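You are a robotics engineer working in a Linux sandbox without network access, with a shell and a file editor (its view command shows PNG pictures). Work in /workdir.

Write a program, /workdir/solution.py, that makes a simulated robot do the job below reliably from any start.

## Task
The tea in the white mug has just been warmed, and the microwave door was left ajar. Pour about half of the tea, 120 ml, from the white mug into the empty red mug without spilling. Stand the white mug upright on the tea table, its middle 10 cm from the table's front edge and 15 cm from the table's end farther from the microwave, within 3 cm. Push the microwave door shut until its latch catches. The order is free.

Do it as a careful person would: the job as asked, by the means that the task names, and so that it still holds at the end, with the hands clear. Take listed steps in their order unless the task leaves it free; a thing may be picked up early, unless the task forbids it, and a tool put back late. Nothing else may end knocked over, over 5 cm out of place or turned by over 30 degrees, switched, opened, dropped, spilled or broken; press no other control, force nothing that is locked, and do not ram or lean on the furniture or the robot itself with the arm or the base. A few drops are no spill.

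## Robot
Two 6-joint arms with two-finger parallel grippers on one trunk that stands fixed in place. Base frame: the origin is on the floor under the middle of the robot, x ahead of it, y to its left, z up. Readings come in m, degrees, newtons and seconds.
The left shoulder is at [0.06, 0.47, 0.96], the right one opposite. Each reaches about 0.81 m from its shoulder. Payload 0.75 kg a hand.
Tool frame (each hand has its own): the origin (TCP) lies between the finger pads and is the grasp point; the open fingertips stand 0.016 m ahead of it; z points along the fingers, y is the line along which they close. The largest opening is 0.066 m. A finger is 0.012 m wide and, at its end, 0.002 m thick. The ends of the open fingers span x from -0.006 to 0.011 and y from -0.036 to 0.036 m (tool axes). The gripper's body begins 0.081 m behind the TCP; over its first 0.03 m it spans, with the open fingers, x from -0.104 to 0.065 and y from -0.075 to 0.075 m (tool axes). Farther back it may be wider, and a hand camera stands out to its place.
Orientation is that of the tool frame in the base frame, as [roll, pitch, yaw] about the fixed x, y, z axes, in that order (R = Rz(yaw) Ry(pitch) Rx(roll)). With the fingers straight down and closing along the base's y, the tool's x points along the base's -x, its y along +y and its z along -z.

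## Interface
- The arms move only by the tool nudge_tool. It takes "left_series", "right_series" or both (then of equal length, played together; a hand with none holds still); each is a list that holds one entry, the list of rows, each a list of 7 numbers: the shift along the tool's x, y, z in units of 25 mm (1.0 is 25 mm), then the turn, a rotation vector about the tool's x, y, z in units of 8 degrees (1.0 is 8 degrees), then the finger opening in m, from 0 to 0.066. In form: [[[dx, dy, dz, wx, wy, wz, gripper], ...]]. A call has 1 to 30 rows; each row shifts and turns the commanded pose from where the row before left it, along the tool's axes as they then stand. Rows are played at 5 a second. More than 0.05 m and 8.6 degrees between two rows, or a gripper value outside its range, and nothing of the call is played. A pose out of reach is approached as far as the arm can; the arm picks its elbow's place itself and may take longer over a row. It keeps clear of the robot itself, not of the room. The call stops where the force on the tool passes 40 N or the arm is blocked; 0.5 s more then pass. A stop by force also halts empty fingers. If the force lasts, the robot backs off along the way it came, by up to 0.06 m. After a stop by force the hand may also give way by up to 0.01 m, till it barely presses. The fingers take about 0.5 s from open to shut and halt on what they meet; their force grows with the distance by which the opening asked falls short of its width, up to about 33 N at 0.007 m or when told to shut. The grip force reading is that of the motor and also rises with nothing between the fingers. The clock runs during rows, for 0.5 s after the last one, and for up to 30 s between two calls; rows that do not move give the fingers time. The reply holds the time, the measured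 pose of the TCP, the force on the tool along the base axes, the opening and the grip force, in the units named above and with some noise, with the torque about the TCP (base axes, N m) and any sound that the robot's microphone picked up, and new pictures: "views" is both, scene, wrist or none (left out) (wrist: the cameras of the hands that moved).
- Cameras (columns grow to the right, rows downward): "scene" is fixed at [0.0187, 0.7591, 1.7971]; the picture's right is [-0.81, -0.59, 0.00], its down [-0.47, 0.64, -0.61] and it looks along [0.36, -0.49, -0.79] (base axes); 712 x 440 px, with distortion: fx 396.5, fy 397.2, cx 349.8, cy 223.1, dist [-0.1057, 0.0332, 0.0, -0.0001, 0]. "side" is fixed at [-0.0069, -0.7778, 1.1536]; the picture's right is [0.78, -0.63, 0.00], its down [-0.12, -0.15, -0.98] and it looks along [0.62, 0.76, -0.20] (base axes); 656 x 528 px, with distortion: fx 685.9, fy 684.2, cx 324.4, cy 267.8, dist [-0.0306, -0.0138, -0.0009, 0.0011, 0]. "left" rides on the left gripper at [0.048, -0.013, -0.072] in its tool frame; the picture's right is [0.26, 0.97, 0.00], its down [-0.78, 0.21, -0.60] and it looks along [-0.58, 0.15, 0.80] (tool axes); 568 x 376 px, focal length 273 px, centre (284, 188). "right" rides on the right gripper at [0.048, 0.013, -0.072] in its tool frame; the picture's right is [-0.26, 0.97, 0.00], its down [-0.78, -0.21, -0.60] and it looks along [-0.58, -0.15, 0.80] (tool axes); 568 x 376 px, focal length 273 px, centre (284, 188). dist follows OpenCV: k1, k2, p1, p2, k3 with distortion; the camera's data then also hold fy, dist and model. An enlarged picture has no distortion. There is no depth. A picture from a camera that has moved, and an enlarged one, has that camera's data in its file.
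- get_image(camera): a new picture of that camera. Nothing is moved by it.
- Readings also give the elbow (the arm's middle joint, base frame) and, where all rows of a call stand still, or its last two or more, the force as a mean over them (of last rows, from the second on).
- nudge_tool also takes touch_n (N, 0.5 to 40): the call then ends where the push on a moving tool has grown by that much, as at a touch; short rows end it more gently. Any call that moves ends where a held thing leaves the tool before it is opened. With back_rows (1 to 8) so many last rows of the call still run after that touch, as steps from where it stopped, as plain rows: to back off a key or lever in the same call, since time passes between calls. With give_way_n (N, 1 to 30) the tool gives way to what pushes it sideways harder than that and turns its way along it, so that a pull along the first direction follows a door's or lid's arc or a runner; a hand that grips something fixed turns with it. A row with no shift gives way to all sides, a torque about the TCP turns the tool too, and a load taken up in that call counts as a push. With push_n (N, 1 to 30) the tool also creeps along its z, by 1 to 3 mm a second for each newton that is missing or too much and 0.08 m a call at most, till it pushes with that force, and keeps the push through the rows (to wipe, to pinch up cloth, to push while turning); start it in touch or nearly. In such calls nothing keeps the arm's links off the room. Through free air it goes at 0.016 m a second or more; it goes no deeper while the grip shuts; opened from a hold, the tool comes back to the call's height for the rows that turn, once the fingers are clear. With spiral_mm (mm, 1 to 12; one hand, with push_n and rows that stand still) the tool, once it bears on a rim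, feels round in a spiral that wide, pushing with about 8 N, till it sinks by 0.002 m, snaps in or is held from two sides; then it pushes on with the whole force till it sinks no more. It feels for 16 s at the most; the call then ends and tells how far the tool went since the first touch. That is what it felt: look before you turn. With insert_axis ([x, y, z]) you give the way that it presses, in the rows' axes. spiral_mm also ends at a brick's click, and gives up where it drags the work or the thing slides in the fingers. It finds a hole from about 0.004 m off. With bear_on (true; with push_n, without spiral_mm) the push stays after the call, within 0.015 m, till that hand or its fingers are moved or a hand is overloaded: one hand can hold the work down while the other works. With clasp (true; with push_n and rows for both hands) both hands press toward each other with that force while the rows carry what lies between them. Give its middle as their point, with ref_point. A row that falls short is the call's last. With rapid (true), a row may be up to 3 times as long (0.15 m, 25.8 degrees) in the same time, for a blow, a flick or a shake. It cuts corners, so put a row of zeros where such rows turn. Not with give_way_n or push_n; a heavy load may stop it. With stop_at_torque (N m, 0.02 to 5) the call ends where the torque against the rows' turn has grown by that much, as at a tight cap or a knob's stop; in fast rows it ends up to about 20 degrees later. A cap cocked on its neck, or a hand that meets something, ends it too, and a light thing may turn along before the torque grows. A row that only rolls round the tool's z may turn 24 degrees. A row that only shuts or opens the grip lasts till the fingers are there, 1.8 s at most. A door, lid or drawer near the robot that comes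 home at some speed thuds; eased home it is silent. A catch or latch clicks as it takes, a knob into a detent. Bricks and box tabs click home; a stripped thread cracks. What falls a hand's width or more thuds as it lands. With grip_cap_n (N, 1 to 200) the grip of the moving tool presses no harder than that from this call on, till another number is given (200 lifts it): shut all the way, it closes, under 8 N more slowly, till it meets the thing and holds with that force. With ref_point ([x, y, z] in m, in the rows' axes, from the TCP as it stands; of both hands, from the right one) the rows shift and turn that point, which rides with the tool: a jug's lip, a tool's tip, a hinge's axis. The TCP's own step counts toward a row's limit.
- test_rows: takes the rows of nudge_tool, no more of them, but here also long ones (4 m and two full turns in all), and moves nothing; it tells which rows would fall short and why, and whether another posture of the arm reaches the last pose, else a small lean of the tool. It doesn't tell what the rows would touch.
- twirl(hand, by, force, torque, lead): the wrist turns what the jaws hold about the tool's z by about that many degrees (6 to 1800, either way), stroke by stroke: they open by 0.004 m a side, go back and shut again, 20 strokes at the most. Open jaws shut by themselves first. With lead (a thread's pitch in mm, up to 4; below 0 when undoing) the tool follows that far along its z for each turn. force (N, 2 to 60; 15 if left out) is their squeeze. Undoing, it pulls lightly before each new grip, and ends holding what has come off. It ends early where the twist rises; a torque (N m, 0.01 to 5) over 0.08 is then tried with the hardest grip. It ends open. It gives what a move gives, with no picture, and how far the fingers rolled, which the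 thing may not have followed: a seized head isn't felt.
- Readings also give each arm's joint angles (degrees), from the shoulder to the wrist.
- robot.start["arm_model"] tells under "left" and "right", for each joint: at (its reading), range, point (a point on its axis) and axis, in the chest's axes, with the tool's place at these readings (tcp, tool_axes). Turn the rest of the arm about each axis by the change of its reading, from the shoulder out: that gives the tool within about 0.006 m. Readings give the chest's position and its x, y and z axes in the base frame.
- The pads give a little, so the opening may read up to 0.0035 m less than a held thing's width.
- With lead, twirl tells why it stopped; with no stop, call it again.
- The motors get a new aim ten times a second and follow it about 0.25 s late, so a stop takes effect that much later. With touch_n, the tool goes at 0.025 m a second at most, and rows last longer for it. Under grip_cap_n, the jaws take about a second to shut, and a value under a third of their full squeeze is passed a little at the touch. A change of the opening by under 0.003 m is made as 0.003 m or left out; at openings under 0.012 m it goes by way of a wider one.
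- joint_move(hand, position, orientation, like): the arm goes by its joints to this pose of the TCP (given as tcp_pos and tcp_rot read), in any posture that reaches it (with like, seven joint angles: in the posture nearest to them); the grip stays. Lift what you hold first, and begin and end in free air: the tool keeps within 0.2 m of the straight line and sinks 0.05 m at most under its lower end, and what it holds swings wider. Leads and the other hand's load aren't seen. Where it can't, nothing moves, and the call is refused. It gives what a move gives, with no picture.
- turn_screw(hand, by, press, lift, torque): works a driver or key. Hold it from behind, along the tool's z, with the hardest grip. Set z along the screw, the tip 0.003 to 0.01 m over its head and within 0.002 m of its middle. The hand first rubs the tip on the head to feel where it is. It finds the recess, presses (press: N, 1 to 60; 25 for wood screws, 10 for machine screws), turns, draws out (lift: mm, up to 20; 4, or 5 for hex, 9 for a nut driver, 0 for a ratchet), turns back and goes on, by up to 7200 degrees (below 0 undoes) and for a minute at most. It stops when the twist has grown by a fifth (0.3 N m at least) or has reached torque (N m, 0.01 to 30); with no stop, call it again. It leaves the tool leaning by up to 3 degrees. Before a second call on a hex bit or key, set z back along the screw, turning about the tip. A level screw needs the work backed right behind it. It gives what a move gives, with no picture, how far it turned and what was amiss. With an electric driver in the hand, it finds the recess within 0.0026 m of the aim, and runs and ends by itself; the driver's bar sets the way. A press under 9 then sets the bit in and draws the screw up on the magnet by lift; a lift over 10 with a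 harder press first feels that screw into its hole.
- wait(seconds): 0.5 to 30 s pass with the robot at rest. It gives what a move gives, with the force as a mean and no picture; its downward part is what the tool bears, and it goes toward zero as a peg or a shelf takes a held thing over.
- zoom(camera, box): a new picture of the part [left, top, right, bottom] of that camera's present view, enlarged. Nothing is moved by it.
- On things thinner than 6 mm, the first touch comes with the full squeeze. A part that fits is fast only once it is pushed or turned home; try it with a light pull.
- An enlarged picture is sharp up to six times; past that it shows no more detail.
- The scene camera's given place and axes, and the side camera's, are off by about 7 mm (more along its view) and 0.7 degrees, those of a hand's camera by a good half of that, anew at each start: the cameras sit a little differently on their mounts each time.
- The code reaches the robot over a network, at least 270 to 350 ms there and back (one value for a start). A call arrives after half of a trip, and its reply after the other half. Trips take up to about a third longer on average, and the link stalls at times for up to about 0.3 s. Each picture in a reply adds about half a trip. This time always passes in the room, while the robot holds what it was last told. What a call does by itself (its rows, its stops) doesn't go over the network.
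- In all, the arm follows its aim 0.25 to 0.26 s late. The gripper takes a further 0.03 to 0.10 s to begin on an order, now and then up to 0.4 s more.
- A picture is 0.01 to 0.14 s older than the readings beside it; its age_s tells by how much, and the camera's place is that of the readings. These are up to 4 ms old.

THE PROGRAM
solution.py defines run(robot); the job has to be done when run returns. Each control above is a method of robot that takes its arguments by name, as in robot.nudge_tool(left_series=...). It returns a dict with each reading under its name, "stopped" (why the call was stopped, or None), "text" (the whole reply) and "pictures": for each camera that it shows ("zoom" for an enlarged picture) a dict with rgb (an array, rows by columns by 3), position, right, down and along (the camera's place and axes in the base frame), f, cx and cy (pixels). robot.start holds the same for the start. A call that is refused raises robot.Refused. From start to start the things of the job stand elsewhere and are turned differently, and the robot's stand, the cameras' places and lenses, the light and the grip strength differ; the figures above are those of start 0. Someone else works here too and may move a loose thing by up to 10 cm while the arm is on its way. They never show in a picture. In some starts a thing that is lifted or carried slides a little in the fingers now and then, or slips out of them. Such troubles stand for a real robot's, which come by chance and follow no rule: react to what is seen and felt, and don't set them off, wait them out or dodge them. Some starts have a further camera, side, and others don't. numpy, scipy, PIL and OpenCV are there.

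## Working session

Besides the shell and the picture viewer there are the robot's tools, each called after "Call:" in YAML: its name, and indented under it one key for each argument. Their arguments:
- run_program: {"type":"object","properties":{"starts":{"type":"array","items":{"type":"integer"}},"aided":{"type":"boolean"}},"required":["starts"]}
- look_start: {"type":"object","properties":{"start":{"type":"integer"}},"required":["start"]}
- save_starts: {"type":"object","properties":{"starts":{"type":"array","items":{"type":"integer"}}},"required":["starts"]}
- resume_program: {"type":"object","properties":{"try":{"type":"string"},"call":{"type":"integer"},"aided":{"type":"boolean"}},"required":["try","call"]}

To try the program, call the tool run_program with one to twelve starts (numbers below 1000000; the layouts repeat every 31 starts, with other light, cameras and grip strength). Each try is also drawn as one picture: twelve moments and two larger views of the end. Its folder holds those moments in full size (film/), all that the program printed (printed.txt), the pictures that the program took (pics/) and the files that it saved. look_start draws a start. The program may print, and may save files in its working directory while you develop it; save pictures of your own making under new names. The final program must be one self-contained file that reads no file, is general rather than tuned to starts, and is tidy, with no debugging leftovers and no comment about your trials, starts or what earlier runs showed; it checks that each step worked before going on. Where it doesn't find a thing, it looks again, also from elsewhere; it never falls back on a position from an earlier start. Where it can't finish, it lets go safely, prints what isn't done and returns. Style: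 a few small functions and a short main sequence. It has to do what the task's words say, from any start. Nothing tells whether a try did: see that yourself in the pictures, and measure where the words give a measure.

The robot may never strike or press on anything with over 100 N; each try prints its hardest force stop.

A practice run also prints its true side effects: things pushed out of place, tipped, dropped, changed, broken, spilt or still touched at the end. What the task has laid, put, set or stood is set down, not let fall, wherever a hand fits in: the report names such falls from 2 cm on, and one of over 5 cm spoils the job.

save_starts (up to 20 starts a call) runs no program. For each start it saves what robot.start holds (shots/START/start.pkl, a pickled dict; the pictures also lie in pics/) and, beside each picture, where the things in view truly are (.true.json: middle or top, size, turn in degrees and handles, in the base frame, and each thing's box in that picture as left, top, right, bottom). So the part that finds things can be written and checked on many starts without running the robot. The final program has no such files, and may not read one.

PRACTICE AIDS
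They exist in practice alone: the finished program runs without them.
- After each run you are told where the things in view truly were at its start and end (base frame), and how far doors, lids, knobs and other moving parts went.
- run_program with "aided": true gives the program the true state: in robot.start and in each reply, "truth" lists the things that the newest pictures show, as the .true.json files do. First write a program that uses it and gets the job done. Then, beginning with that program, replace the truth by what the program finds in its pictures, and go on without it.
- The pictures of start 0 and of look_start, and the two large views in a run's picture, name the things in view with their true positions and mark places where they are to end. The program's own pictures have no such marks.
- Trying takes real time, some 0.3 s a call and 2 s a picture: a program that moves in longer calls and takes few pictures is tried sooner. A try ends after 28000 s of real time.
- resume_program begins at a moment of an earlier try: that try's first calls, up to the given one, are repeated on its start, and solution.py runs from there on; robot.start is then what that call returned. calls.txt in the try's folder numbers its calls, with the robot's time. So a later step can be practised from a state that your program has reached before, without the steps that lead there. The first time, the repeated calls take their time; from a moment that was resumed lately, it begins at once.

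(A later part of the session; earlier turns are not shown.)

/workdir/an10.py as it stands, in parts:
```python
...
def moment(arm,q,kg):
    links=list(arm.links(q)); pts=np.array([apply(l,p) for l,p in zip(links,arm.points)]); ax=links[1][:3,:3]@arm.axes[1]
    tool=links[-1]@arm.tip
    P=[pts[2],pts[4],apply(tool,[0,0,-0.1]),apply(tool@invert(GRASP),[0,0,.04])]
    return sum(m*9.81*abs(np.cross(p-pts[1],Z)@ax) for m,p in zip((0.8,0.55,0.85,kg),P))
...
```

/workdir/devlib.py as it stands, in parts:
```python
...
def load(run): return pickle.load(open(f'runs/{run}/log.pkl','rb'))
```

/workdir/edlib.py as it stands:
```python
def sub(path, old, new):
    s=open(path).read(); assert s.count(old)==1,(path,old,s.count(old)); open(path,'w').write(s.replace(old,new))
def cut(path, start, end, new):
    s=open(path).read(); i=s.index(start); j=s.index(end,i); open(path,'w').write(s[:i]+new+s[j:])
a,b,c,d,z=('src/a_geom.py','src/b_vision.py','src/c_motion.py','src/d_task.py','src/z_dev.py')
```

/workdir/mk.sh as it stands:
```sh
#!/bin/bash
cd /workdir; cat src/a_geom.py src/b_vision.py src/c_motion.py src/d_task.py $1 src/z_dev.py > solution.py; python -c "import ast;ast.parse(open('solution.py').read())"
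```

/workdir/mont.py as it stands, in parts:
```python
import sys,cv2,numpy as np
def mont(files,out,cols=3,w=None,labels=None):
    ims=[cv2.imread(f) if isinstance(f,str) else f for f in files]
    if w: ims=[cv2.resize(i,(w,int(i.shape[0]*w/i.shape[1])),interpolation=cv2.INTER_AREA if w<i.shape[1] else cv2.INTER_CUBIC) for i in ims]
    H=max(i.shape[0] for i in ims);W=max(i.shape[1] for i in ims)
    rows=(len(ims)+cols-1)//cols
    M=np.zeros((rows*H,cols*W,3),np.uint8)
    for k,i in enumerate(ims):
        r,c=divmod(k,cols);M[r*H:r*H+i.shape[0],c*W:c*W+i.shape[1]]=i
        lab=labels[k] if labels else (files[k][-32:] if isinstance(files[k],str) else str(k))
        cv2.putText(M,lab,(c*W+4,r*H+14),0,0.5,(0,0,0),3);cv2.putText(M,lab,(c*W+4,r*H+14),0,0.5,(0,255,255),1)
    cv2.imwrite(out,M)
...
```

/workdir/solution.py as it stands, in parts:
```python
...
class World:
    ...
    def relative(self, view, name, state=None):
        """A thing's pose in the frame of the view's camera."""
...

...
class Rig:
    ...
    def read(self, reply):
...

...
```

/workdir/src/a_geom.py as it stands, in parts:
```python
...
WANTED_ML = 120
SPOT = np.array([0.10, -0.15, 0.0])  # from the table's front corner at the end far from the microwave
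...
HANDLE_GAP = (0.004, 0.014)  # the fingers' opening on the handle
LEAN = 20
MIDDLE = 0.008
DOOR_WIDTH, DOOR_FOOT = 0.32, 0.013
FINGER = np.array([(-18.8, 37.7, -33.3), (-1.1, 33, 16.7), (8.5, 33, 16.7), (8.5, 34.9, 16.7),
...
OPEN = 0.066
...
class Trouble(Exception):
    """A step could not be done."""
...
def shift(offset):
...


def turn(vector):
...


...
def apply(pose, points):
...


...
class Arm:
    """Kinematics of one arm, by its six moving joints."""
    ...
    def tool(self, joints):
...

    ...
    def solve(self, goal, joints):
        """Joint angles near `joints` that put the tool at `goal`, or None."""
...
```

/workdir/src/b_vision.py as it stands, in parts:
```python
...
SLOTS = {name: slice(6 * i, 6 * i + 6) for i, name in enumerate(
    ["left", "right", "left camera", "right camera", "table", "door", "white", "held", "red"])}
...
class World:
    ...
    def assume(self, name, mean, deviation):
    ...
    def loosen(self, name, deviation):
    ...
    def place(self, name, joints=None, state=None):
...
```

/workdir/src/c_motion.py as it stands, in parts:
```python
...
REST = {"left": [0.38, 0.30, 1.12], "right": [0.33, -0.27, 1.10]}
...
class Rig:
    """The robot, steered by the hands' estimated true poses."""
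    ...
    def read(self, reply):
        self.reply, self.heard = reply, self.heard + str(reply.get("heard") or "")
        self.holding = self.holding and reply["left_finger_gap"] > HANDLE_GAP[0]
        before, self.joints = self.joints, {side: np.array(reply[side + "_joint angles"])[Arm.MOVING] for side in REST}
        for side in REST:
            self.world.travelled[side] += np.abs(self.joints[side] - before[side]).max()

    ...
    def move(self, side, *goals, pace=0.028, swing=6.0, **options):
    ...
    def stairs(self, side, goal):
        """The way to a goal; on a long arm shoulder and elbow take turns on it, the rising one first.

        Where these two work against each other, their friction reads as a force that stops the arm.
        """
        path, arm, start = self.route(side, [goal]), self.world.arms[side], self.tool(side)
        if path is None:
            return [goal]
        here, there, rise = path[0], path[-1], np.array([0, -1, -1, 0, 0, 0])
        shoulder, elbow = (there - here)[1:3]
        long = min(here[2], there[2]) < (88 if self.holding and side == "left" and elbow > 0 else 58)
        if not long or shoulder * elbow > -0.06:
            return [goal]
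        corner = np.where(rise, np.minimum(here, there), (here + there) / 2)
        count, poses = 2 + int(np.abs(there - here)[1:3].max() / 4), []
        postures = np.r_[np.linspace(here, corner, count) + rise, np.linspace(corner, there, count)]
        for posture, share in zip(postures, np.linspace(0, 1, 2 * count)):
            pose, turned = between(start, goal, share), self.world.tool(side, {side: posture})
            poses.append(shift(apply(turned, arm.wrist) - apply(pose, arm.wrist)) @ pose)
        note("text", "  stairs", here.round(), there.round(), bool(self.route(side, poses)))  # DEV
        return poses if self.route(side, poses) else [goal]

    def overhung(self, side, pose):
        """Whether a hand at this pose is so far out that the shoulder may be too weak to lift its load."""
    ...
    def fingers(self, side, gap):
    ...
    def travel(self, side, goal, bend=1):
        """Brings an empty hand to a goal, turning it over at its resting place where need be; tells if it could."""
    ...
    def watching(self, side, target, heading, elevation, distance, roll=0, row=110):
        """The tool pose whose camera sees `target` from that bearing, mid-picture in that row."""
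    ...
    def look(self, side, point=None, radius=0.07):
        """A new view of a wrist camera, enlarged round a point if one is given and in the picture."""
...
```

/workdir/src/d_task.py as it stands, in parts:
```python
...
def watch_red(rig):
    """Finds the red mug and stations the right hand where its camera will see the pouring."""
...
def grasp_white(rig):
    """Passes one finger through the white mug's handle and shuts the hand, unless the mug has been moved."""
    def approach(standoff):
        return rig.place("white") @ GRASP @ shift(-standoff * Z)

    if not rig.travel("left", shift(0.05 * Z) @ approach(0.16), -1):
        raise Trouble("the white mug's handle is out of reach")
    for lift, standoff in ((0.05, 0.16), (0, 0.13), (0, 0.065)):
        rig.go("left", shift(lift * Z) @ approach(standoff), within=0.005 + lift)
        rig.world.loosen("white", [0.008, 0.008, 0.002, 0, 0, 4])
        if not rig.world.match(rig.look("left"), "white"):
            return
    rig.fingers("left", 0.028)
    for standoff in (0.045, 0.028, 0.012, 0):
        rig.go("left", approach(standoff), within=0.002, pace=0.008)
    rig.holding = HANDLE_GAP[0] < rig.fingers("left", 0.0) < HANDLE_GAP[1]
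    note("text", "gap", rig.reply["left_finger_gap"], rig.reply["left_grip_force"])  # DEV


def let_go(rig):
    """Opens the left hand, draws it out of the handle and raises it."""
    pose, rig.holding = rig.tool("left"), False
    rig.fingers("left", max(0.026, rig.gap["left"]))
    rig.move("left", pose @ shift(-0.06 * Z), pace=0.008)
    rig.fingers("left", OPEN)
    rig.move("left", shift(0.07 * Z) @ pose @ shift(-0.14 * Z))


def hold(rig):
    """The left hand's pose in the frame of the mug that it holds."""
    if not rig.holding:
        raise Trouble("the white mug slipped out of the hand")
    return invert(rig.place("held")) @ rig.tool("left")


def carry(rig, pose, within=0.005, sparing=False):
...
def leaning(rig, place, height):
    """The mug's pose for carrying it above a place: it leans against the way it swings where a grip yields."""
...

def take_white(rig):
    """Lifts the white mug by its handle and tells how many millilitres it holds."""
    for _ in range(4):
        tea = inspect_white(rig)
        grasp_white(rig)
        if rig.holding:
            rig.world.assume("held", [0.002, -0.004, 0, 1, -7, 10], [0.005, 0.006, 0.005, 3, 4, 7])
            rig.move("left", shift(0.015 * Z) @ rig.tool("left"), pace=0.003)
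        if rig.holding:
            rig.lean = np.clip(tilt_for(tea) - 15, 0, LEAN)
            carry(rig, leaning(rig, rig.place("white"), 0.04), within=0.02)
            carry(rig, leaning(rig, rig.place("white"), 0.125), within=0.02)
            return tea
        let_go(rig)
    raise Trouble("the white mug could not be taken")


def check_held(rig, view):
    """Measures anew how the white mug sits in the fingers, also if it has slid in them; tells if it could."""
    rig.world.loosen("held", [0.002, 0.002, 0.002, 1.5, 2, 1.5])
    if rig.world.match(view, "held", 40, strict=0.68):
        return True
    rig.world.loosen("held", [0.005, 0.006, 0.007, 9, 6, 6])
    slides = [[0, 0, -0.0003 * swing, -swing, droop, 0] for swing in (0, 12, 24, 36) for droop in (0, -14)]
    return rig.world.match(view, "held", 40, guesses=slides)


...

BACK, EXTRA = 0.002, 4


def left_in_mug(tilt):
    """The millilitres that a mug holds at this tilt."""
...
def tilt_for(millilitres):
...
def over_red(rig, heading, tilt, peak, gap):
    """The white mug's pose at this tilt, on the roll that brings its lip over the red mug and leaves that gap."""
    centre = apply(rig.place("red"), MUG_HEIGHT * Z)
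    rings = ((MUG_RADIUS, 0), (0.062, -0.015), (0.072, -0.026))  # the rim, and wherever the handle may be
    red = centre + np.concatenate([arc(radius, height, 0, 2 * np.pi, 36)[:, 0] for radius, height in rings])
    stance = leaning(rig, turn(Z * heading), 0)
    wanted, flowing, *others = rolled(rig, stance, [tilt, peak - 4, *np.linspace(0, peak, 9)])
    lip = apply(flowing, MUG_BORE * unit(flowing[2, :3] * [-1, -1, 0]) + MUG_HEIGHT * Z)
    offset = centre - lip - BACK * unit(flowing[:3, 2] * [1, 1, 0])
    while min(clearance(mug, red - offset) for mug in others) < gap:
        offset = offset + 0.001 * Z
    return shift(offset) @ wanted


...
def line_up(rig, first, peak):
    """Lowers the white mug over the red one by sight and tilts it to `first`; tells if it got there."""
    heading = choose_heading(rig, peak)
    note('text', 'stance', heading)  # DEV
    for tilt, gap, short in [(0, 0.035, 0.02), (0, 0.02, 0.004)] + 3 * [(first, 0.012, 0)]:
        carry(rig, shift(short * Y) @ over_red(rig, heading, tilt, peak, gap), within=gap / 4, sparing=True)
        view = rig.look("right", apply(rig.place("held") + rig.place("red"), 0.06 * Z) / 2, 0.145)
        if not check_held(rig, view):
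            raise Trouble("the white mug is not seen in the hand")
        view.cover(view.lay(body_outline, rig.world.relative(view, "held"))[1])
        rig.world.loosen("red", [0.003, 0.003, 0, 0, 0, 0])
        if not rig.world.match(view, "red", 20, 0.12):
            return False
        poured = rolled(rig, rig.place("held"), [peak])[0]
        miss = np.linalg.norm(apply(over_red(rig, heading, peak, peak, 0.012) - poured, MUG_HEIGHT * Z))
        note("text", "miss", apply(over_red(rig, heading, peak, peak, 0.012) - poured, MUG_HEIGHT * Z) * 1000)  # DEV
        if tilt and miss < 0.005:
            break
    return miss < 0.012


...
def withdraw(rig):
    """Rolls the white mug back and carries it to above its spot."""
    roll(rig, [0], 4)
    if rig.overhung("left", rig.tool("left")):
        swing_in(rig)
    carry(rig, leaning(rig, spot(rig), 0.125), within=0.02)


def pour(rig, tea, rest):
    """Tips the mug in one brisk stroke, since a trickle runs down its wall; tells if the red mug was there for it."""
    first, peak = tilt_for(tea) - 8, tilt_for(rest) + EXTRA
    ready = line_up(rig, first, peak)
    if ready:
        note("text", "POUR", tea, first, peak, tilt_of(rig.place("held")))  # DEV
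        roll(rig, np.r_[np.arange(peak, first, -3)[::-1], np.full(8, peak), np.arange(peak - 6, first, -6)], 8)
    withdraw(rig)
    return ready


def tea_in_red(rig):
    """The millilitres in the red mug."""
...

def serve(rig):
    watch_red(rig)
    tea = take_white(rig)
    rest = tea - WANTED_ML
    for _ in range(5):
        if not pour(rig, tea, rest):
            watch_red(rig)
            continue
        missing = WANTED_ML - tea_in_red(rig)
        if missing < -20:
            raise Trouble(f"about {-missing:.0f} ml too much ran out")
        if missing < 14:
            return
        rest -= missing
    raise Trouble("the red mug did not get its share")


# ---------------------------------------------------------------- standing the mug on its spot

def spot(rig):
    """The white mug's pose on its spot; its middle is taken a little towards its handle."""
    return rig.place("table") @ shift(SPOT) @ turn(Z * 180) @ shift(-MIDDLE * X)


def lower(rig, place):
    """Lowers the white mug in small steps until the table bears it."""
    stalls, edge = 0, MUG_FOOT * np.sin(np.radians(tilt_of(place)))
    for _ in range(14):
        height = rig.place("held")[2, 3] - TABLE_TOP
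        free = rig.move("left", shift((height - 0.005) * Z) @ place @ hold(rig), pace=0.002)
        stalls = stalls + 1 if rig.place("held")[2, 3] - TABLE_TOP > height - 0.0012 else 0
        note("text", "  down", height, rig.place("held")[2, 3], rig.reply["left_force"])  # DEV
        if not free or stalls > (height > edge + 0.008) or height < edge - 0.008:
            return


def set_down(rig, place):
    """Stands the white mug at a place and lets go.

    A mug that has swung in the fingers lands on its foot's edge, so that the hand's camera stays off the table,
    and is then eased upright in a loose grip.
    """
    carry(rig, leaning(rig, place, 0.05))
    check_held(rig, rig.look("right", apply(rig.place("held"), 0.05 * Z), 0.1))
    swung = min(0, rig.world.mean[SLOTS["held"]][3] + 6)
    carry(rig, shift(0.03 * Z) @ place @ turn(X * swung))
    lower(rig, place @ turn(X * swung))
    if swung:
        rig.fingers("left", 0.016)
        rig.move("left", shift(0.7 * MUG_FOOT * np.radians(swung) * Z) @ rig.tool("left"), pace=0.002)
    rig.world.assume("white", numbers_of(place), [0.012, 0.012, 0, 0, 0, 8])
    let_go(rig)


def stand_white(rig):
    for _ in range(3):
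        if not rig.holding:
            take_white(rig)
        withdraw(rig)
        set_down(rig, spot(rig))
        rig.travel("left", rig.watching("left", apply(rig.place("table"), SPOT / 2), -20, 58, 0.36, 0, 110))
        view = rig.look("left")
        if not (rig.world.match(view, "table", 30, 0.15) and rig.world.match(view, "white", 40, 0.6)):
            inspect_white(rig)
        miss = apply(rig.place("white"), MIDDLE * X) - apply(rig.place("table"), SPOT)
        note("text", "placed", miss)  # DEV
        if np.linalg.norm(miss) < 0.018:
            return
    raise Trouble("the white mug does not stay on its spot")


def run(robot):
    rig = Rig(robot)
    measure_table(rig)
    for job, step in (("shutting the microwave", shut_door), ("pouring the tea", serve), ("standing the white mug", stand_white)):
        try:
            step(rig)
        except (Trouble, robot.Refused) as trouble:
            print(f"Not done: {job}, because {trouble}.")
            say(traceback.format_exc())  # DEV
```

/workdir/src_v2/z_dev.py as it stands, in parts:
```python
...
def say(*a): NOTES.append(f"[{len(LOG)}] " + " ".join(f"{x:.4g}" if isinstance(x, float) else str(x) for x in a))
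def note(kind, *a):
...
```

```bash
cd /workdir; python - <<'E'
from edlib import *
sub(c,'''        long = min(here[2], there[2]) < (88 if self.holding and side == "left" and elbow > 0 else 58)
        if not long or shoulder * elbow > -0.06:''','''        straightest, hoisting = min(here[2], there[2]), self.holding and side == "left" and elbow > 0
        long = straightest < 58 or hoisting and (straightest < 88 or self.overhung(side, start))
        if not long or shoulder * elbow > -0.06:''')
sub(d,'''    for tilt, gap, short in [(0, 0.035, 0.02), (0, 0.02, 0.004)] + 3 * [(first, 0.012, 0)]:''','''    stages = [(0, 0.035, 0.02, 0), (0, 0.02, 0.007, 0)] + [(first, 0.012, 0, enough) for enough in (0.006, 0.008, 0.012)]
    for tilt, gap, short, enough in stages:''')
sub(d,'''        if tilt and miss < 0.005:
            break
    return miss < 0.012
''','''        if miss < enough:
            return True
    return False
''')
E
for f in runs/018_start* runs/019_start* runs/031*; do grep -h placed $f/notes.txt | head -1; done | sed -E 's/.*placed \[//; s/\]//' | awk '{printf "(%d,%d) ", $1*1000, $2*1000}'; echo; ls runs/031_start62 | grep -v ov0; cat runs/031_start62/printed.txt; sed -n '/^\[62\]/,$p' runs/031_start62/notes.txt | grep -v down | sed 's/  */ /g' | cut -c1-150
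```

```text
(6,-5) (1,3) (8,-9) (2,2) (4,-3) (3,-7) (-1,0) (0,-3) (-14,33) (5,-11) (-1,-2) (3,0) (6,-9) (3,-7) (6,-8) (5,-2) (0,-5) (12,-16) (5,-13) (4,-7) 
calls.txt
film
film.png
log.pkl
notes.txt
pics
printed.txt
solution.py
[62] mv l t 114.3 [0.497 0.348 0.939] err [ 1.9 -1.6 -2.5] [ 0.1 0.1 -0.3] q [-11. 28. 112. -90. -78. -3.] F [15.2, 4.6, -12.0] 0.0095 
[63] mv l t 116.5 [0.497 0.348 0.864] err [ 1.1 -1. 0.6] [ 0.1 0.2 -0.2] q [-11. 39. 111. -89. -79. -13.] F [-12.3, -3.2, 4.0] 0.0095 
[64] match 30 held 1.00 0.78 [ 0.5595 0.3476 0.8345 -15.8288 -8.2924 177.9695] [ 0.0043 -0.0093 0.0017 1.4376 -6.956 5.5999]
[65] mv l t 119.2 [0.5 0.326 0.844] err [ 0.9 -0.5 1.3] [-0.2 -0.8 0.1] q [ -5. 33. 111. -96. -61. 0.] F [-1.4, 1.1, -14.1] 0.0095 
[66] mv l t 120.6 [0.5 0.326 0.841] err [ 1.5 -0.1 1.3] [ 0.3 -0.2 0.3] q [ -5. 33. 111. -96. -61. 1.] F [-13.3, -0.9, 2.5] 0.0095 
[67] mv l t 122.1 [0.5 0.326 0.837] err [ 0.9 0.3 -0.1] [ 0.3 -0. 0.1] q [ -5. 34. 111. -96. -61. 0.] F [-13.4, -2.9, 3.7] 0.0095 
[68] mv l t 123.5 [0.5 0.326 0.832] err [1.1 0.2 0.7] [ 0.3 -0.1 0. ] q [ -5. 34. 111. -96. -61. -0.] F [-4.2, -0.7, 2.4] 0.0095 
[69] mv l t 124.9 [0.5 0.326 0.828] err [ 0.4 0.8 -0.4] [-0.2 -0.3 -0.1] q [ -5. 36. 111. -95. -61. -2.] F [2.2, -0.9, 1.8] 0.0095 
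[70] mv l t 126.3 [0.5 0.326 0.823] err [-1.2 -0.9 -0.7] [-0.3 0.3 -0.1] q [ -5. 36. 111. -95. -61. -2.] F [-9.9, 0.1, 3.0] 0.0095 
[71] mv l t 127.7 [0.5 0.326 0.817] err [ 0.6 -0.1 -1. ] [ 0.2 0. -0.2] q [ -5. 37. 110. -95. -61. -3.] F [-12.2, -0.3, 4.0] 0.0095 
[72] mv l t 129.1 [0.5 0.326 0.811] err [ 1.4 -0.3 -0.4] [-0.1 -0.6 0. ] q [ -5. 38. 110. -94. -61. -5.] F [0.4, 0.5, 2.7] 0.0095 
[73] mv l t 130.6 [0.5 0.326 0.806] err [ 1.8 -0.6 3.1] [-0.3 -1. 0.1] q [ -5. 39. 110. -93. -61. -5.] F [-5.4, -1.7, 7.1] 0.0095 
[75] mv l t 135 [0.486 0.377 0.835] err [-3.2 0.1 -7.5] [-0.1 1.2 -0.1] q [ -13. 34. 113. -101. -65. -3.] F [12.6, 1.2, -9.9] 0.0265 
[77] mv l t 138.8 [0.465 0.446 0.94 ] err [-2.4 0.2 -3.9] [0.3 0.4 0.1] q [ -24. 18. 113. -114. -76. 10.] F [-0.8, -2.1, -8.3] 0.066 
[78] mv l t 141.5 [0.38 0.3 1.12] err [-1. 3.8 4.4] [ 0.3 -0.6 0. ] q [ -2. -18. 117. -114. -71. 48.] F [0.8, 1.2, -7.5] 0.066 
[81] mv l t 148.9 [0.381 0.462 1.024] err [ 4.2 -2.5 -0.1] [ 0.1 0.4 -0.3] q [ -5. -12. 111. 10. 73. -23.] F [0.3, -0.2, 7.5] 0.066 
[82] match 31 table 0.73 0.95 [ 0.452 0.4898 0.78 0. 0. -0.4294] 
[82] match 32 white 0.63 0.85 [ 0.5641 0.3268 0.78 0. 0. -178.6435] 
[82] placed [ 0.0053 -0.0132 0. ]
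```

View /workdir/runs/031_start113/film.png

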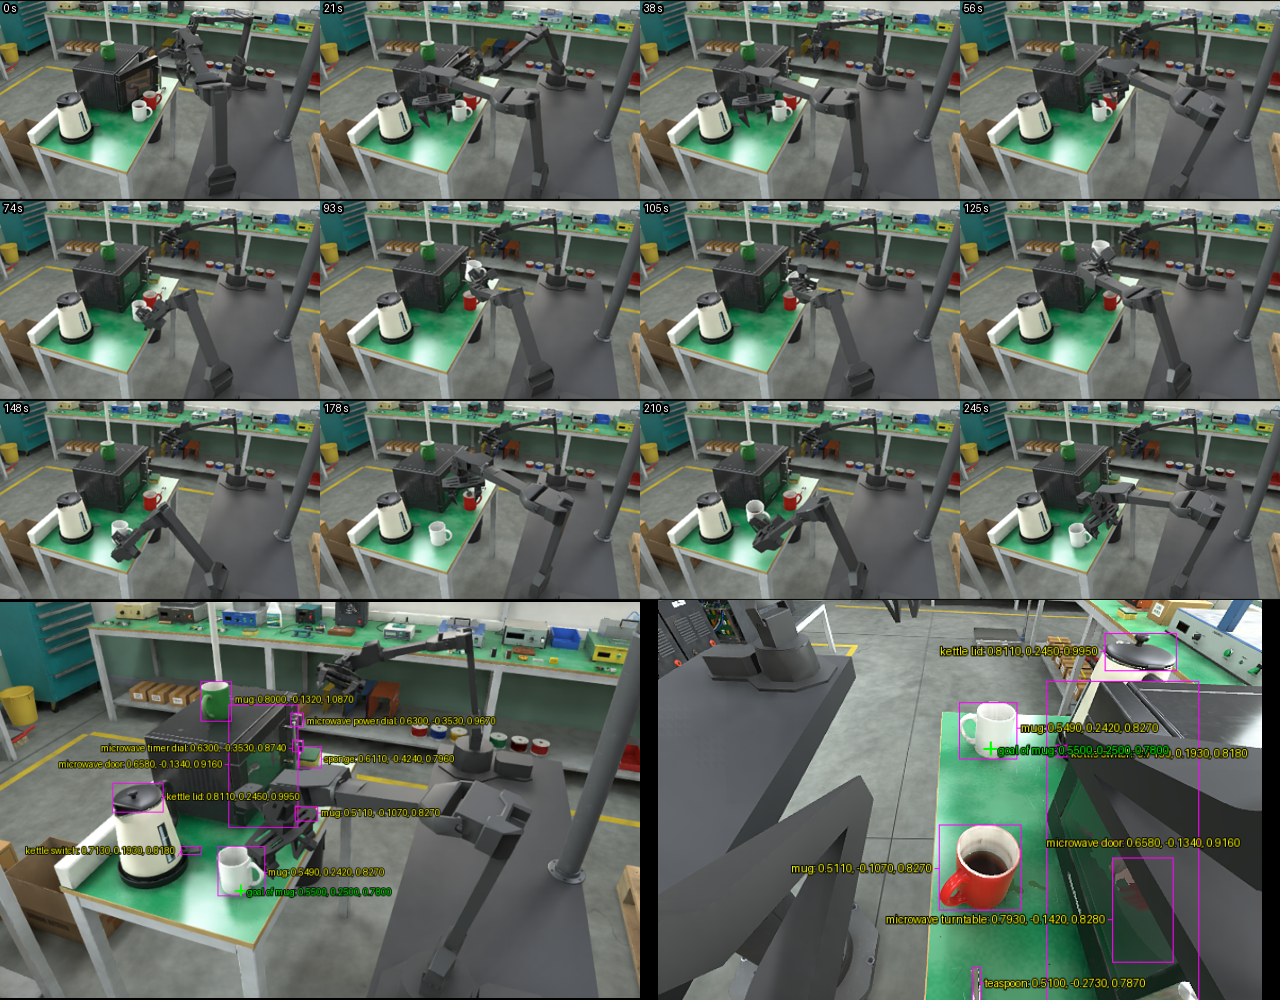

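```bash
cd /workdir; cat > drip.py <<'E'
import sys,glob,cv2,pickle,numpy as np
from mont import mont
ims=[];labs=[]
for p in sys.argv[1:]:
  for d in sorted(glob.glob(f'runs/{p}*')):
    st,L=pickle.load(open(d+'/log.pkl','rb'))
    z=[o for n,kw,o in L if n=='zoom' and kw['camera']=='right']
    im=cv2.imread(d+'/film.png')[600:,640:]
    hsv=cv2.cvtColor(im,cv2.COLOR_BGR2HSV); m=((hsv[...,0]<6)|(hsv[...,0]>174))&(hsv[...,1]>170)&(hsv[...,2]>90); m[:100]=0
    n,l,s,c=cv2.connectedComponentsWithStats(cv2.dilate(m.astype(np.uint8),np.ones((9,9))))
    if n<2: continue
    x,y=c[1+s[1:,4].argmax()].astype(int); im=cv2.copyMakeBorder(im,100,100,100,100,0)
    ims.append(im[y+10:y+170,x+20:x+200]); labs.append(d[5:].replace('_start',' '))
mont(ims,'v/m.jpg',6,240,labs)
E
python drip.py 031 019_start9 019_start10[023] 018_start7 018_start87 018_start90
```

```text
(no output)
```

View /workdir/v/m.jpg

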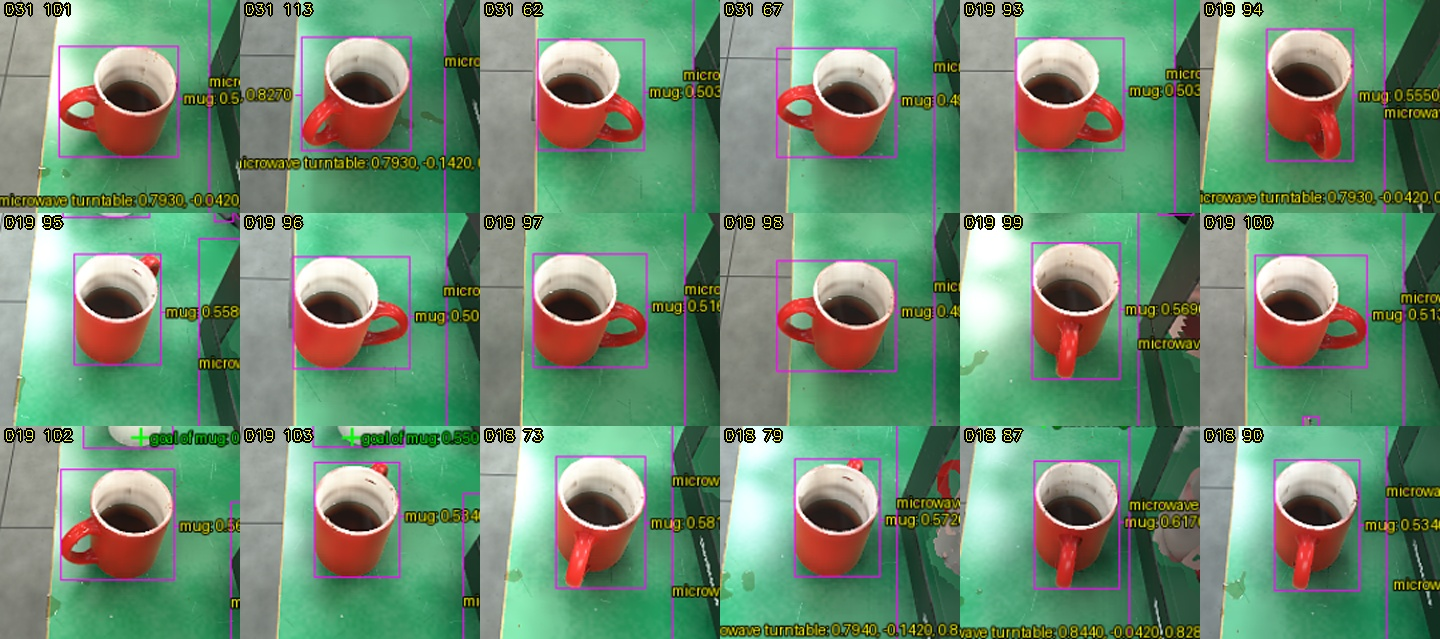

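```bash
cd /workdir; cat > t24.py <<'E'
import pickle,sys,copy,numpy as np
from multiprocessing import Pool
def job(d):
    G={}; exec(open(d+'/solution.py').read().split('# ---------------- development')[0],G)
    G['note']=lambda *a:None; G['say']=G['note']
    st,L=pickle.load(open(d+'/log.pkl','rb')); it=iter(L); out=[]
    class R:
        start=st
        class Refused(Exception): pass
        def __getattr__(s,n): return lambda **kw: next(it)[2]
    W=G['World']; m=W.match; S=G['SLOTS']; cnt={}
    def match(w,view,name,*a,**k):
        key=(name,a)
        if key in (('red',(20,0.12)),('white',())) and w.spread[S[name],S[name]][5,5]+(name=='red')>1e-3:
            cnt[key]=cnt.get(key,0)+1
            w0=copy.deepcopy(w); m(w0,view,name,*a,**k); ref=w0.relative(view,name)[:3,3]; res=[]
            for r in (0.012,0.02,0.03,0.045,0.07):
                acc=bad=0;worst=0
                for ang in range(0,360,45):
                    w1=copy.deepcopy(w); w1.mean[S[name]][:2]+=r*np.array([np.cos(np.radians(ang)),np.sin(np.radians(ang))])
                    if m(w1,view,name,*a,**k):
                        e=np.linalg.norm(w1.relative(view,name)[:3,3]-ref); acc+=1; bad+=e>0.008; worst=max(worst,e)
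                res.append('%d/%d(%2.0f)'%(bad,acc,worst*1000))
            out.append('%s %s%d '%(d[5:],name,cnt[key])+' '.join(res))
        return m(w,view,name,*a,**k)
    W.match=match
    try: G['run'](R())
    except StopIteration: pass
    return out
if __name__=='__main__':
    for o in Pool(4).map(job,sys.argv[1:]): print('\n'.join(o))
E
nproc; OMP_NUM_THREADS=1 timeout 550 python t24.py runs/031_start101 runs/031_start62 runs/031_start67
```

```text
2
031_start101 white1 0/8( 0) 0/8( 1) 0/8( 2) 0/8( 2) 0/7( 4)
031_start101 white2 0/8( 0) 0/8( 0) 0/8( 0) 0/8( 0) 0/6( 0)
031_start101 white3 0/8( 0) 0/8( 0) 0/8( 0) 0/8( 0) 0/2( 0)
031_start101 red1 0/8( 1) 0/8( 1) 0/3( 1) 0/0( 0) 0/0( 0)
031_start101 red2 0/8( 0) 0/8( 0) 0/0( 0) 0/0( 0) 0/0( 0)
031_start101 red3 0/8( 0) 0/8( 0) 0/2( 0) 0/0( 0) 0/0( 0)
031_start101 red4 0/8( 0) 2/7(19) 0/0( 0) 0/0( 0) 0/0( 0)
031_start62 white1 0/8( 0) 0/8( 0) 0/8( 0) 0/8( 1) 0/8( 3)
031_start62 white2 0/8( 0) 0/8( 0) 0/8( 0) 0/8( 0) 0/6( 0)
031_start62 white3 0/8( 0) 0/8( 0) 0/8( 0) 0/7( 0) 0/2( 0)
031_start62 red1 0/8( 0) 0/8( 1) 0/5( 1) 0/0( 0) 0/0( 0)
031_start62 red2 0/8( 0) 0/8( 0) 0/2( 0) 0/0( 0) 0/0( 0)
031_start62 red3 0/8( 0) 0/7( 1) 0/0( 0) 0/0( 0) 0/0( 0)
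031_start62 red4 0/8( 0) 0/8( 0) 0/0( 0) 0/0( 0) 0/0( 0)
031_start67 white1 0/8( 0) 0/8( 0) 0/8( 1) 0/8( 3) 0/7( 3)
031_start67 white2 0/8( 0) 0/8( 0) 0/8( 0) 0/8( 0) 0/6( 0)
031_start67 white3 0/8( 0) 0/8( 0) 0/8( 0) 0/5( 0) 0/1( 0)
031_start67 red1 0/8( 1) 0/8( 1) 0/2( 1) 0/0( 0) 0/0( 0)
031_start67 red2 0/8( 0) 0/8( 0) 0/1( 0) 0/0( 0) 0/0( 0)
031_start67 red3 0/7( 0) 1/6(17) 0/0( 0) 0/0( 0) 0/0( 0)
031_start67 red4 0/8( 1) 2/7(17) 1/1(27) 0/0( 0) 0/0( 0)
```

```bash
cd /workdir; python - <<'E'
from edlib import *
sub(d,'rig.world.loosen("white", [0.008, 0.008, 0.002, 0, 0, 4])','rig.world.loosen("white", [0.015, 0.015, 0.002, 0, 0, 4])')
cut(d,"def let_go(rig):","def hold(rig):",'''def let_go(rig, side="left"):
    """Opens a hand, draws it back along its fingers and raises it."""
    pose = rig.tool(side)
    rig.fingers(side, max(0.026, rig.gap[side]))
    rig.move(side, pose @ shift(-0.06 * Z), pace=0.008)
    rig.fingers(side, OPEN)
    rig.move(side, shift(0.07 * Z) @ pose @ shift(-0.14 * Z))


''')
sub(c,'''self.holding = self.holding and reply["left_finger_gap"] > HANDLE_GAP[0]''','''self.holding = self.holding and self.gap["left"] == 0 and reply["left_finger_gap"] > HANDLE_GAP[0]''')
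cut(d,"def take_white(rig):","def check_held(",'''def take_white(rig):
    """Lifts the white mug by its handle and tells how many millilitres it holds."""
    for _ in range(4):
        tea = inspect_white(rig)
        rig.lean = np.clip(tilt_for(tea) - 15, 0, LEAN)
        grasp_white(rig)
        if rig.holding:
            rig.world.assume("held", [0.002, -0.004, 0, 1, -7, 10], [0.005, 0.006, 0.005, 3, 4, 7])
            rig.move("left", shift(0.015 * Z) @ rig.tool("left"), pace=0.003)
        for height in (0.04, CARRY_HEIGHT):
            if rig.holding:
                carry(rig, leaning(rig, rig.place("white"), height), within=0.02)
        if rig.holding:
            return tea
        let_go(rig)
    raise Trouble("the white mug could not be taken")


''')
sub(d,'''def check_held(rig, view):
    """Measures anew how the white mug sits in the fingers, also if it has slid in them; tells if it could."""
''','''def check_held(rig, view=None):
    """Measures anew how the white mug sits in the fingers, also if it has slid in them; tells if it could."""
    view = view or rig.look("right", apply(rig.place("held"), 0.05 * Z), 0.1)
''')
sub(d,'''    check_held(rig, rig.look("right", apply(rig.place("held"), 0.05 * Z), 0.1))
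''','''    check_held(rig)
''')
sub(d,'''            raise Trouble("the white mug is not seen in the hand")''','''            return False''')
sub(d,"leaning(rig, spot(rig), 0.125)","leaning(rig, spot(rig), CARRY_HEIGHT)")
sub(d,"BACK, EXTRA = 0.002, 4\n\n\n","")
sub(d,"centre - lip - BACK * unit","centre - lip - 0.002 * unit")
sub(d,"tilt_for(rest) + EXTRA","tilt_for(rest) + OVERTILT")
sub(a,"LEAN = 20\n","CARRY_HEIGHT, LEAN = 0.125, 20\nOVERTILT = 5  # tea stands a little over the lip, and a short stroke ends before all of that has run out\n")
sub(a,"MIDDLE = 0.008\n","MIDDLES = np.array([[0, 0, 0], [0.019, 0, 0]])  # of a mug's body alone, and of body and handle\n")
cut(d,"def serve(rig):","# ---------------------------------------------------------------- standing",'''def serve(rig):
    """Pours until the red mug is seen to hold its share."""
    watch_red(rig)
    tea = take_white(rig)
    rest = tea - WANTED_ML
    for _ in range(5):
        if pour(rig, tea, rest):
            missing = WANTED_ML - tea_in_red(rig)
            if missing < -20:
                raise Trouble(f"about {-missing:.0f} ml too much ran out")
            if missing < 14:
                return
            rest -= missing
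        else:
            watch_red(rig)
            if not check_held(rig):
                set_down(rig, spot(rig))
                take_white(rig)
    raise Trouble("the red mug did not get its share")


''')
cut(d,"def spot(rig):","def lower(",'''def spot(rig):
    """The white mug's pose on its spot, with its handle towards the robot."""
    return rig.place("table") @ shift(SPOT) @ turn(Z * 180) @ shift(-MIDDLES.mean(0))


''')
s=open(d).read(); s=s[:s.index("def stand_white(rig):")]+'''def stand_white(rig):
    """Stands the white mug on its spot and measures where it has come to stand."""
    for _ in range(3):
        if not rig.holding:
            take_white(rig)
        withdraw(rig)
        set_down(rig, spot(rig))
        rig.travel("left", rig.watching("left", apply(rig.place("table"), SPOT / 2), -20, 58, 0.36, 0, 110))
        view = rig.look("left")
        if not (rig.world.match(view, "table", 30, 0.15) and rig.world.match(view, "white", 40, 0.6)):
            inspect_white(rig)
        misses = apply(rig.place("white"), MIDDLES) - apply(rig.place("table"), SPOT)
        note("text", "placed", misses.mean(0))  # DEV
        if np.linalg.norm(misses, axis=1).max() < 0.024:
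            return
    raise Trouble("the white mug does not stay on its spot")


# ---------------------------------------------------------------- the job

def free_hands(rig):
    """Opens and draws back any hand that a failed step has left shut without the mug."""
    for side in REST:
        if rig.gap[side] < OPEN and not (rig.holding and side == "left"):
            let_go(rig, side)


def put_back(rig):
    """Stands the white mug where it was taken from, if it is still in the hand."""
    if rig.holding:
        carry(rig, leaning(rig, rig.place("white"), CARRY_HEIGHT), within=0.02)
        set_down(rig, rig.place("white"))


def attempt(rig, step, job):
    """Runs a step and tells if it worked; if not, says what is left undone."""
    try:
        step(rig)
        return True
    except (Trouble, rig.robot.Refused, np.linalg.LinAlgError) as trouble:
        print(f"Not done: {job}, because {trouble}.")
        say(traceback.format_exc())  # DEV
        return False


def run(robot):
    rig = Rig(robot)
    if not attempt(rig, measure_table, "any part of the job"):
        return
    for step, job in ((shut_door, "shutting the microwave"), (serve, "pouring the tea"),
                      (stand_white, "standing the white mug on its spot"), (put_back, "putting the white mug down")):
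        if not attempt(rig, step, job):
            attempt(rig, free_hands, "freeing the hands")
'''
open(d,'w').write(s)
E
cat > x9.py <<'E'

FAKE = {"white": 1, "short": 1, "held": 1}
_inspect, _pour, _check = inspect_white, pour, check_held
def inspect_white(rig):
    tea = _inspect(rig)
    if FAKE["white"]: FAKE["white"] = 0; rig.world.mean[SLOTS["white"]][:2] += [0.02, -0.09]
    return tea
def check_held(rig, view=None):
    if FAKE["held"] < 3: FAKE["held"] += 1; return False
    return _check(rig, view)
def pour(rig, tea, rest):
    done = _pour(rig, tea, rest + 22)
    return done
E
./mk.sh x9.py
```

```text
(no output)
```

Call:
run_program:
  starts: [12,36]
  aided: true

```text
start 12: the program ran to its end; ended at 329 s after 163 calls; force stops 0; side effects: none; picture: runs/032_start12/film.png
truly, at the start (base frame, m): mug middle [0.587, 0.265, 0.827], turned 180.0 degrees; mug middle [0.593, 0.125, 0.827], turned 103.0 degrees; tea table top [0.61, 0.05, 0.78], turned 90.0 degrees; microwave door middle [0.652, -0.029, 0.916], turned to 20.0 degrees (shut 0.0, open 100.0); teaspoon middle [0.56, -0.155, 0.787], turned -90.0 degrees; microwave power dial middle [0.68, -0.253, 0.967], turned to 180.0 degrees (shut 0.0, open 180.0)
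truly, at the end (base frame, m): mug middle [0.592, 0.356, 0.827], turned 163.0 degrees; mug middle [0.593, 0.125, 0.827], turned 103.0 degrees; tea table top [0.61, 0.05, 0.78], turned 90.0 degrees; microwave door middle [0.708, -0.034, 0.916], turned to -0.0 degrees (shut 0.0, open 100.0); mug middle [0.85, -0.032, 1.087], turned 90.0 degrees; microwave timer dial middle [0.68, -0.253, 0.874], turned to 0.0 degrees (shut 0.0, open 300.0); teaspoon middle [0.56, -0.155, 0.787], turned -90.0 degrees; microwave turntable middle [0.843, -0.042, 0.828], turned to 0.0 degrees (shut 0.0, open 90.0); kettle switch middle [0.763, 0.293, 0.818], turned to 0.0 degrees (shut 0.0, open 14.0); sponge middle [0.661, -0.324, 0.796]; kettle lid middle [0.861, 0.345, 0.995], turned to -0.0 degrees (shut 0.0, open 82.0)
truly, parts that move: microwave door turns from 0 (shut) to 100 (open) degrees: 20 at the start, -0 to 20 on the way, -0 at the end; microwave power dial turns from 0 (shut) to 180 (open) degrees: 180 at the start, 180 to 180 on the way, 180 at the end; kettle switch turns from 0 (shut) to 14 (open) degrees: 0 at the start, 0 to 0 on the way, 0 at the end; kettle lid turns from 0 (shut) to 82 (open) degrees: -0 at the start, -0 to -0 on the way, -0 at the end; microwave timer dial turns from 0 (shut) to 300 (open) degrees: 0 at the start, 0 to 0 on the way, 0 at the end; microwave turntable turns from 0 (shut) to 90 (open) degrees: 0 at the start, 0 to 0 on the way, 0 at the end

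start 36: the program ran to its end; ended at 306 s after 160 calls; force stops 12, the hardest at 40 N; side effects: mug is still touched; mug does not stay where it was left; picture: runs/032_start36/film.png
truly, at the start (base frame, m): mug middle [0.547, 0.023, 0.827], turned 180.0 degrees; mug middle [0.495, -0.114, 0.827], turned -173.0 degrees; microwave door middle [0.602, -0.129, 0.916], turned to 20.0 degrees (shut 0.0, open 100.0); microwave power dial middle [0.63, -0.353, 0.967], turned to 180.0 degrees (shut 0.0, open 180.0); teaspoon middle [0.51, -0.289, 0.787], turned -90.0 degrees; microwave timer dial middle [0.63, -0.353, 0.874], turned to 0.0 degrees (shut 0.0, open 300.0); sponge middle [0.611, -0.424, 0.796]
truly, at the end (base frame, m): mug middle [0.433, -0.04, 0.989], turned 130.0 degrees; mug middle [0.495, -0.114, 0.827], turned -173.0 degrees; microwave door middle [0.658, -0.134, 0.916], turned to -0.0 degrees (shut 0.0, open 100.0); microwave power dial middle [0.63, -0.353, 0.967], turned to 180.0 degrees (shut 0.0, open 180.0); microwave timer dial middle [0.63, -0.353, 0.874], turned to 0.0 degrees (shut 0.0, open 300.0); teaspoon middle [0.51, -0.289, 0.787], turned -90.0 degrees; mug middle [0.8, -0.132, 1.087], turned 90.0 degrees; sponge middle [0.611, -0.424, 0.796]; kettle switch middle [0.713, 0.193, 0.818], turned to 0.0 degrees (shut 0.0, open 14.0); microwave turntable middle [0.793, -0.142, 0.828], turned to 0.0 degrees (shut 0.0, open 90.0)
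truly, parts that move: microwave door turns from 0 (shut) to 100 (open) degrees: 20 at the start, 0 to 20 on the way, -0 at the end; microwave power dial turns from 0 (shut) to 180 (open) degrees: 180 at the start, 180 to 180 on the way, 180 at the end; microwave timer dial turns from 0 (shut) to 300 (open) degrees: 0 at the start, 0 to 0 on the way, 0 at the end; kettle lid turns from 0 (shut) to 82 (open) degrees: -0 at the start, -0 to -0 on the way, -0 at the end; kettle switch turns from 0 (shut) to 14 (open) degrees: 0 at the start, 0 to 0 on the way, 0 at the end; microwave turntable turns from 0 (shut) to 90 (open) degrees: 0 at the start, 0 to 0 on the way, 0 at the end
Not done: pouring the tea, because the left arm was stopped: stopped in row 6 (left hand): the force on the tool passed its limit at 40 N (the readings are from after the stop); the commanded pose is now the measured one.
Not done: standing the white mug on its spot, because the left arm was stopped: stopped in row 5 (left hand): the force on the tool passed its limit at 40 N (the readings are from after the stop); the commanded pose is now the measured one.
Not done: putting the white mug down, because the left arm was stopped: stopped in row 5 (left hand): the force on the tool passed its limit at 40 N (the readings are from after the stop); the commanded pose is now the measured one.
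```

```bash
cd /workdir; cat > h.sh <<'E'
#!/bin/bash
for f in /workdir/runs/$1_start*; do echo "$(basename $f | sed s/_start/:/) $(grep -hE '\] (miss|stance|RED|gap|placed|door after)|stopped|Trouble|Error|match [0-9]+ held' $f/notes.txt | sed -E 's/^\[[0-9]+\] //; s/  */ /g; s/\[ /[/g; s/ \]/]/g; s/^ *mv.*stopped.*/STOP/; s/^match [0-9]+ held [0-9.]+ ([0-9.]+) .*\] \[\S+ \S+ \S+ (-?[0-9]+)\S* \S+ (-?[0-9]+).*/h\1(\2,\3)/; /^(miss|door|RED)/s/\.[0-9]*//g; s/^miss //; s/^stance /s/; s/^door after/door/; s/^gap (\S+).*/g\1/; /^placed/s/ 0\. *\]/]/' | tr '\n' ' ' | cut -c1-${2:-330}) $(cat $f/printed.txt)"; done
E
chmod +x h.sh; ./h.sh 032 900
```

```text
032:12 door 0 True g0.0092 s168 h0.87(-1,17) g0.0089 s168 h0.65(-9,18) h0.65(-10,18) [-1 -13 -27] h0.70(-10,17) [1 -4 -10] h0.77(-10,16) [-1 -0 -0] RED 101 s168 h0.72(-10,16) [1 -18 -26] h0.71(-11,16) [-1 -4 -9] h0.74(-10,16) [-0 1 3] RED 125 h0.85(-11,15) placed [-0.0003 0.0055 -0.]  
032:36 door 0 True g0.0091 s168 h0.79(2,2) g0.0103 s168 h0.80(1,4) [-3 -25 -24] h0.80(0,3) [-0 -5 -7] h0.85(1,1) [-6 0 -3] h0.87(1,1) [-3 8 -1] h0.82(1,1) [-5 13 7] STOP STOP STOP STOP  raise Trouble(f"the {side} arm was stopped: {self.reply['stopped']}") <run_path>.Trouble: the left arm was stopped: stopped in row 6 (left hand): the force on the tool passed its limit at 40 N (the readings are from after the stop); the commanded pose is now the measured one STOP STOP STOP STOP  raise Trouble(f"the {side} arm was stopped: {self.reply['stopped']}") <run_path>.Trouble: the left arm was stopped: stopped in row 5 (left hand): the force on the tool passed its limit at 40 N (the readings are from after the stop); the commanded pose is now the measured one STOP STOP STOP STOP  raise Trouble(f"the {side} arm was stopped: {self.reply['stopped']}")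 <run_path>.Trouble: the left arm was stopped: stopped in  Not done: pouring the tea, because the left arm was stopped: stopped in row 6 (left hand): the force on the tool passed its limit at 40 N (the readings are from after the stop); the commanded pose is now the measured one.
Not done: standing the white mug on its spot, because the left arm was stopped: stopped in row 5 (left hand): the force on the tool passed its limit at 40 N (the readings are from after the stop); the commanded pose is now the measured one.
Not done: putting the white mug down, because the left arm was stopped: stopped in row 5 (left hand): the force on the tool passed its limit at 40 N (the readings are from after the stop); the commanded pose is now the measured one.
```

```bash
cd /workdir; awk '/stance/{n++} n>=2' runs/032_start36/notes.txt | grep -E "mv|stairs|miss" | head -26 | sed 's/  */ /g; s/(left hand).*//' | cut -c1-150; cat > t23.py <<'E'
from an10 import *
s,L=pickle.load(open(sys.argv[1]+'/log.pkl','rb')); arm=Arm(s,'left'); arm.limits[2,0]=0
for i in map(int,sys.argv[2:]):
    n,kw,o=L[i-1]; prev=[x[2] for x in L[:i-1] if 'left_joint angles' in x[2]][-1]
    qq=q0=np.array(prev['left_joint angles'])[Arm.MOVING]; pose=arm.tool(qq); Q=[]
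    for r in np.array(kw['left_series'][0]):
        pose=pose@shift(r[:3]*.025)@turn(r[3:6]*8); qq=arm.solve(pose,qq); Q.append('%.1f/%.1f'%tuple((qq-q0)[1:3]))
    print(i,q0,'G %.2f'%moment(arm,q0,.55),' '.join(Q[:9]),'->',(np.array(o['left_joint angles'])[Arm.MOVING]-q0)[1:3],o['left_force'],(o['stopped'] or '')[:17])
E
```

```text
[131] mv l t 254 [ 0.424 -0.128 0.999] err [-2.1 0.6 -1.3] [0.1 0.4 0.4] q [ 48. 42. 71. -74. -36. 13.] F [-14.3, 17.5, -2.3] 0.0095 
[132] miss [ -3.575 -25.6176 -24.3423]
[133] mv l t 256.4 [ 0.422 -0.143 0.982] err [ 0.7 -1.6 -2. ] [0.3 0.1 0.4] q [ 49. 46. 67. -74. -35. 13.] F [-13.8, 18.6, 0.2] 0.0095 
[134] miss [-0.9373 -5.5269 -7.1173]
[135] mv l t 261 [ 0.421 -0.149 0.973] err [ 0.6 -2.6 1.3] [-0.2 -0.4 -0.1] q [ 50. 48. 64. -73. -35. 52.] F [-7.5, 9.5, 0.8] 0.0095 
[136] miss [-6.3963 0.5808 -3.3959]
[137] mv l t 263.1 [ 0.421 -0.152 0.971] err [-1.9 -1.3 -2.7] [ 0.1 0.5 -0.2] q [ 50. 48. 64. -73. -35. 53.] F [-3.6, 5.8, 0.1] 0.0095 
[138] mv l t 264.2 [ 0.422 -0.154 0.971] err [ 1.7 -0.1 -3.5] [0.2 0.3 0.2] q [ 50. 49. 63. -74. -35. 54.] F [-15.0, 19.8, 0.0] 0.0095 
[139] mv l t 265.3 [ 0.423 -0.156 0.971] err [-0.4 -1.3 0.2] [ 0. 0. -0.] q [ 50. 49. 62. -75. -35. 54.] F [-13.6, 19.2, 0.0] 0.0095 
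[140] miss [-3.5888 8.5363 -1.1527]
[141] mv l t 267.3 [ 0.424 -0.157 0.97 ] err [ 2.5 0.8 -3.9] [0.3 0.4 0.2] q [ 50. 50. 62. -75. -35. 55.] F [-17.2, 18.6, 0.3] 0.0095 
[142] mv l t 268.4 [ 0.425 -0.158 0.97 ] err [-1.5 -1.6 2.8] [-0.2 -0.1 -0.2] q [ 50. 50. 61. -76. -35. 56.] F [-15.1, 20.4, -0.7] 0.0095 
[143] mv l t 269.5 [ 0.425 -0.158 0.97 ] err [ 1.7 -0. -3.6] [0.1 0.3 0.1] q [ 50. 50. 61. -75. -35. 56.] F [-4.8, 6.0, 0.7] 0.0095 
[144] mv l t 270.7 [ 0.426 -0.161 0.97 ] err [-2. -1.5 -5.3] [ 0.4 0.4 -0.1] q [ 50. 51. 60. -76. -34. 56.] F [-14.3, 18.2, -0.5] 0.0095 
[145] miss [-5.3772 13.1923 7.0048]
[146] mv l t 274.5 [ 0.424 -0.162 0.964] err [ 1.1 -0.3 -0.7] [-0.1 0.3 0.3] q [ 50. 51. 60. -76. -34. 18.] F [-13.4, 16.2, -0.4] 0.0095 
[147] mv l t 278.4 [ 0.255 -0.091 0.964] err [ 2.2 -1.2 -3.1] [ 0.7 -1.5 0.2] q [ 50. 51. 59. -99. -86. 20.] F [-7.7, 8.4, -2.7] 0.0095 
[147] stairs [ 50. 51. 59. -99. -86. 20.] [ 4. 26. 115. -78. -70. -12.] True
[148] mv l t 281 [0.501 0.249 0.939] err [-208.2 -327.8 27.3] [ 4.2 4. -63.1] q [ 47. 51. 58. -100. -86. 27.] F [2.6, -2.1, -2.7] 0.0095 stopped in ro
[148] stairs [ 47. 51. 58. -100. -86. 27.] [ 4. 26. 115. -78. -70. -12.] True
[149] mv l t 283.1 [0.501 0.249 0.939] err [-195.1 -322.2 29.7] [ 5.8 6.7 -61.5] q [ 46. 51. 57. -101. -86. 30.] F [4.8, -4.4, -2.0] 0.0095 stopped in
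[149] stairs [ 46. 51. 57. -101. -86. 30.] [ 4. 26. 115. -78. -70. -12.] True
[150] mv l t 285.3 [0.501 0.249 0.939] err [-179.8 -315.7 32.8] [ 7.3 9.4 -59.3] q [ 44. 50. 56. -102. -86. 34.] F [5.4, -4.7, -1.0] 0.0095 stopped in
[150] stairs [ 44. 50. 56. -102. -86. 34.] [ 4. 26. 115. -78. -70. -12.] True
[151] mv l t 287.5 [0.501 0.249 0.939] err [-167.6 -310. 33.1] [ 8.9 12.1 -57.3] q [ 43. 50. 56. -103. -86. 38.] F [-12.6, 11.2, -2.8] 0.0095 stopped 
[152] mv l t 289.2 [ 0.333 -0.061 0.972] err [-0.5 0.5 -1.5] [0.5 0.5 0.1] q [ 43. 50. 56. -103. -86. 26.] F [-4.1, 5.1, -1.9] 0.0095 
```

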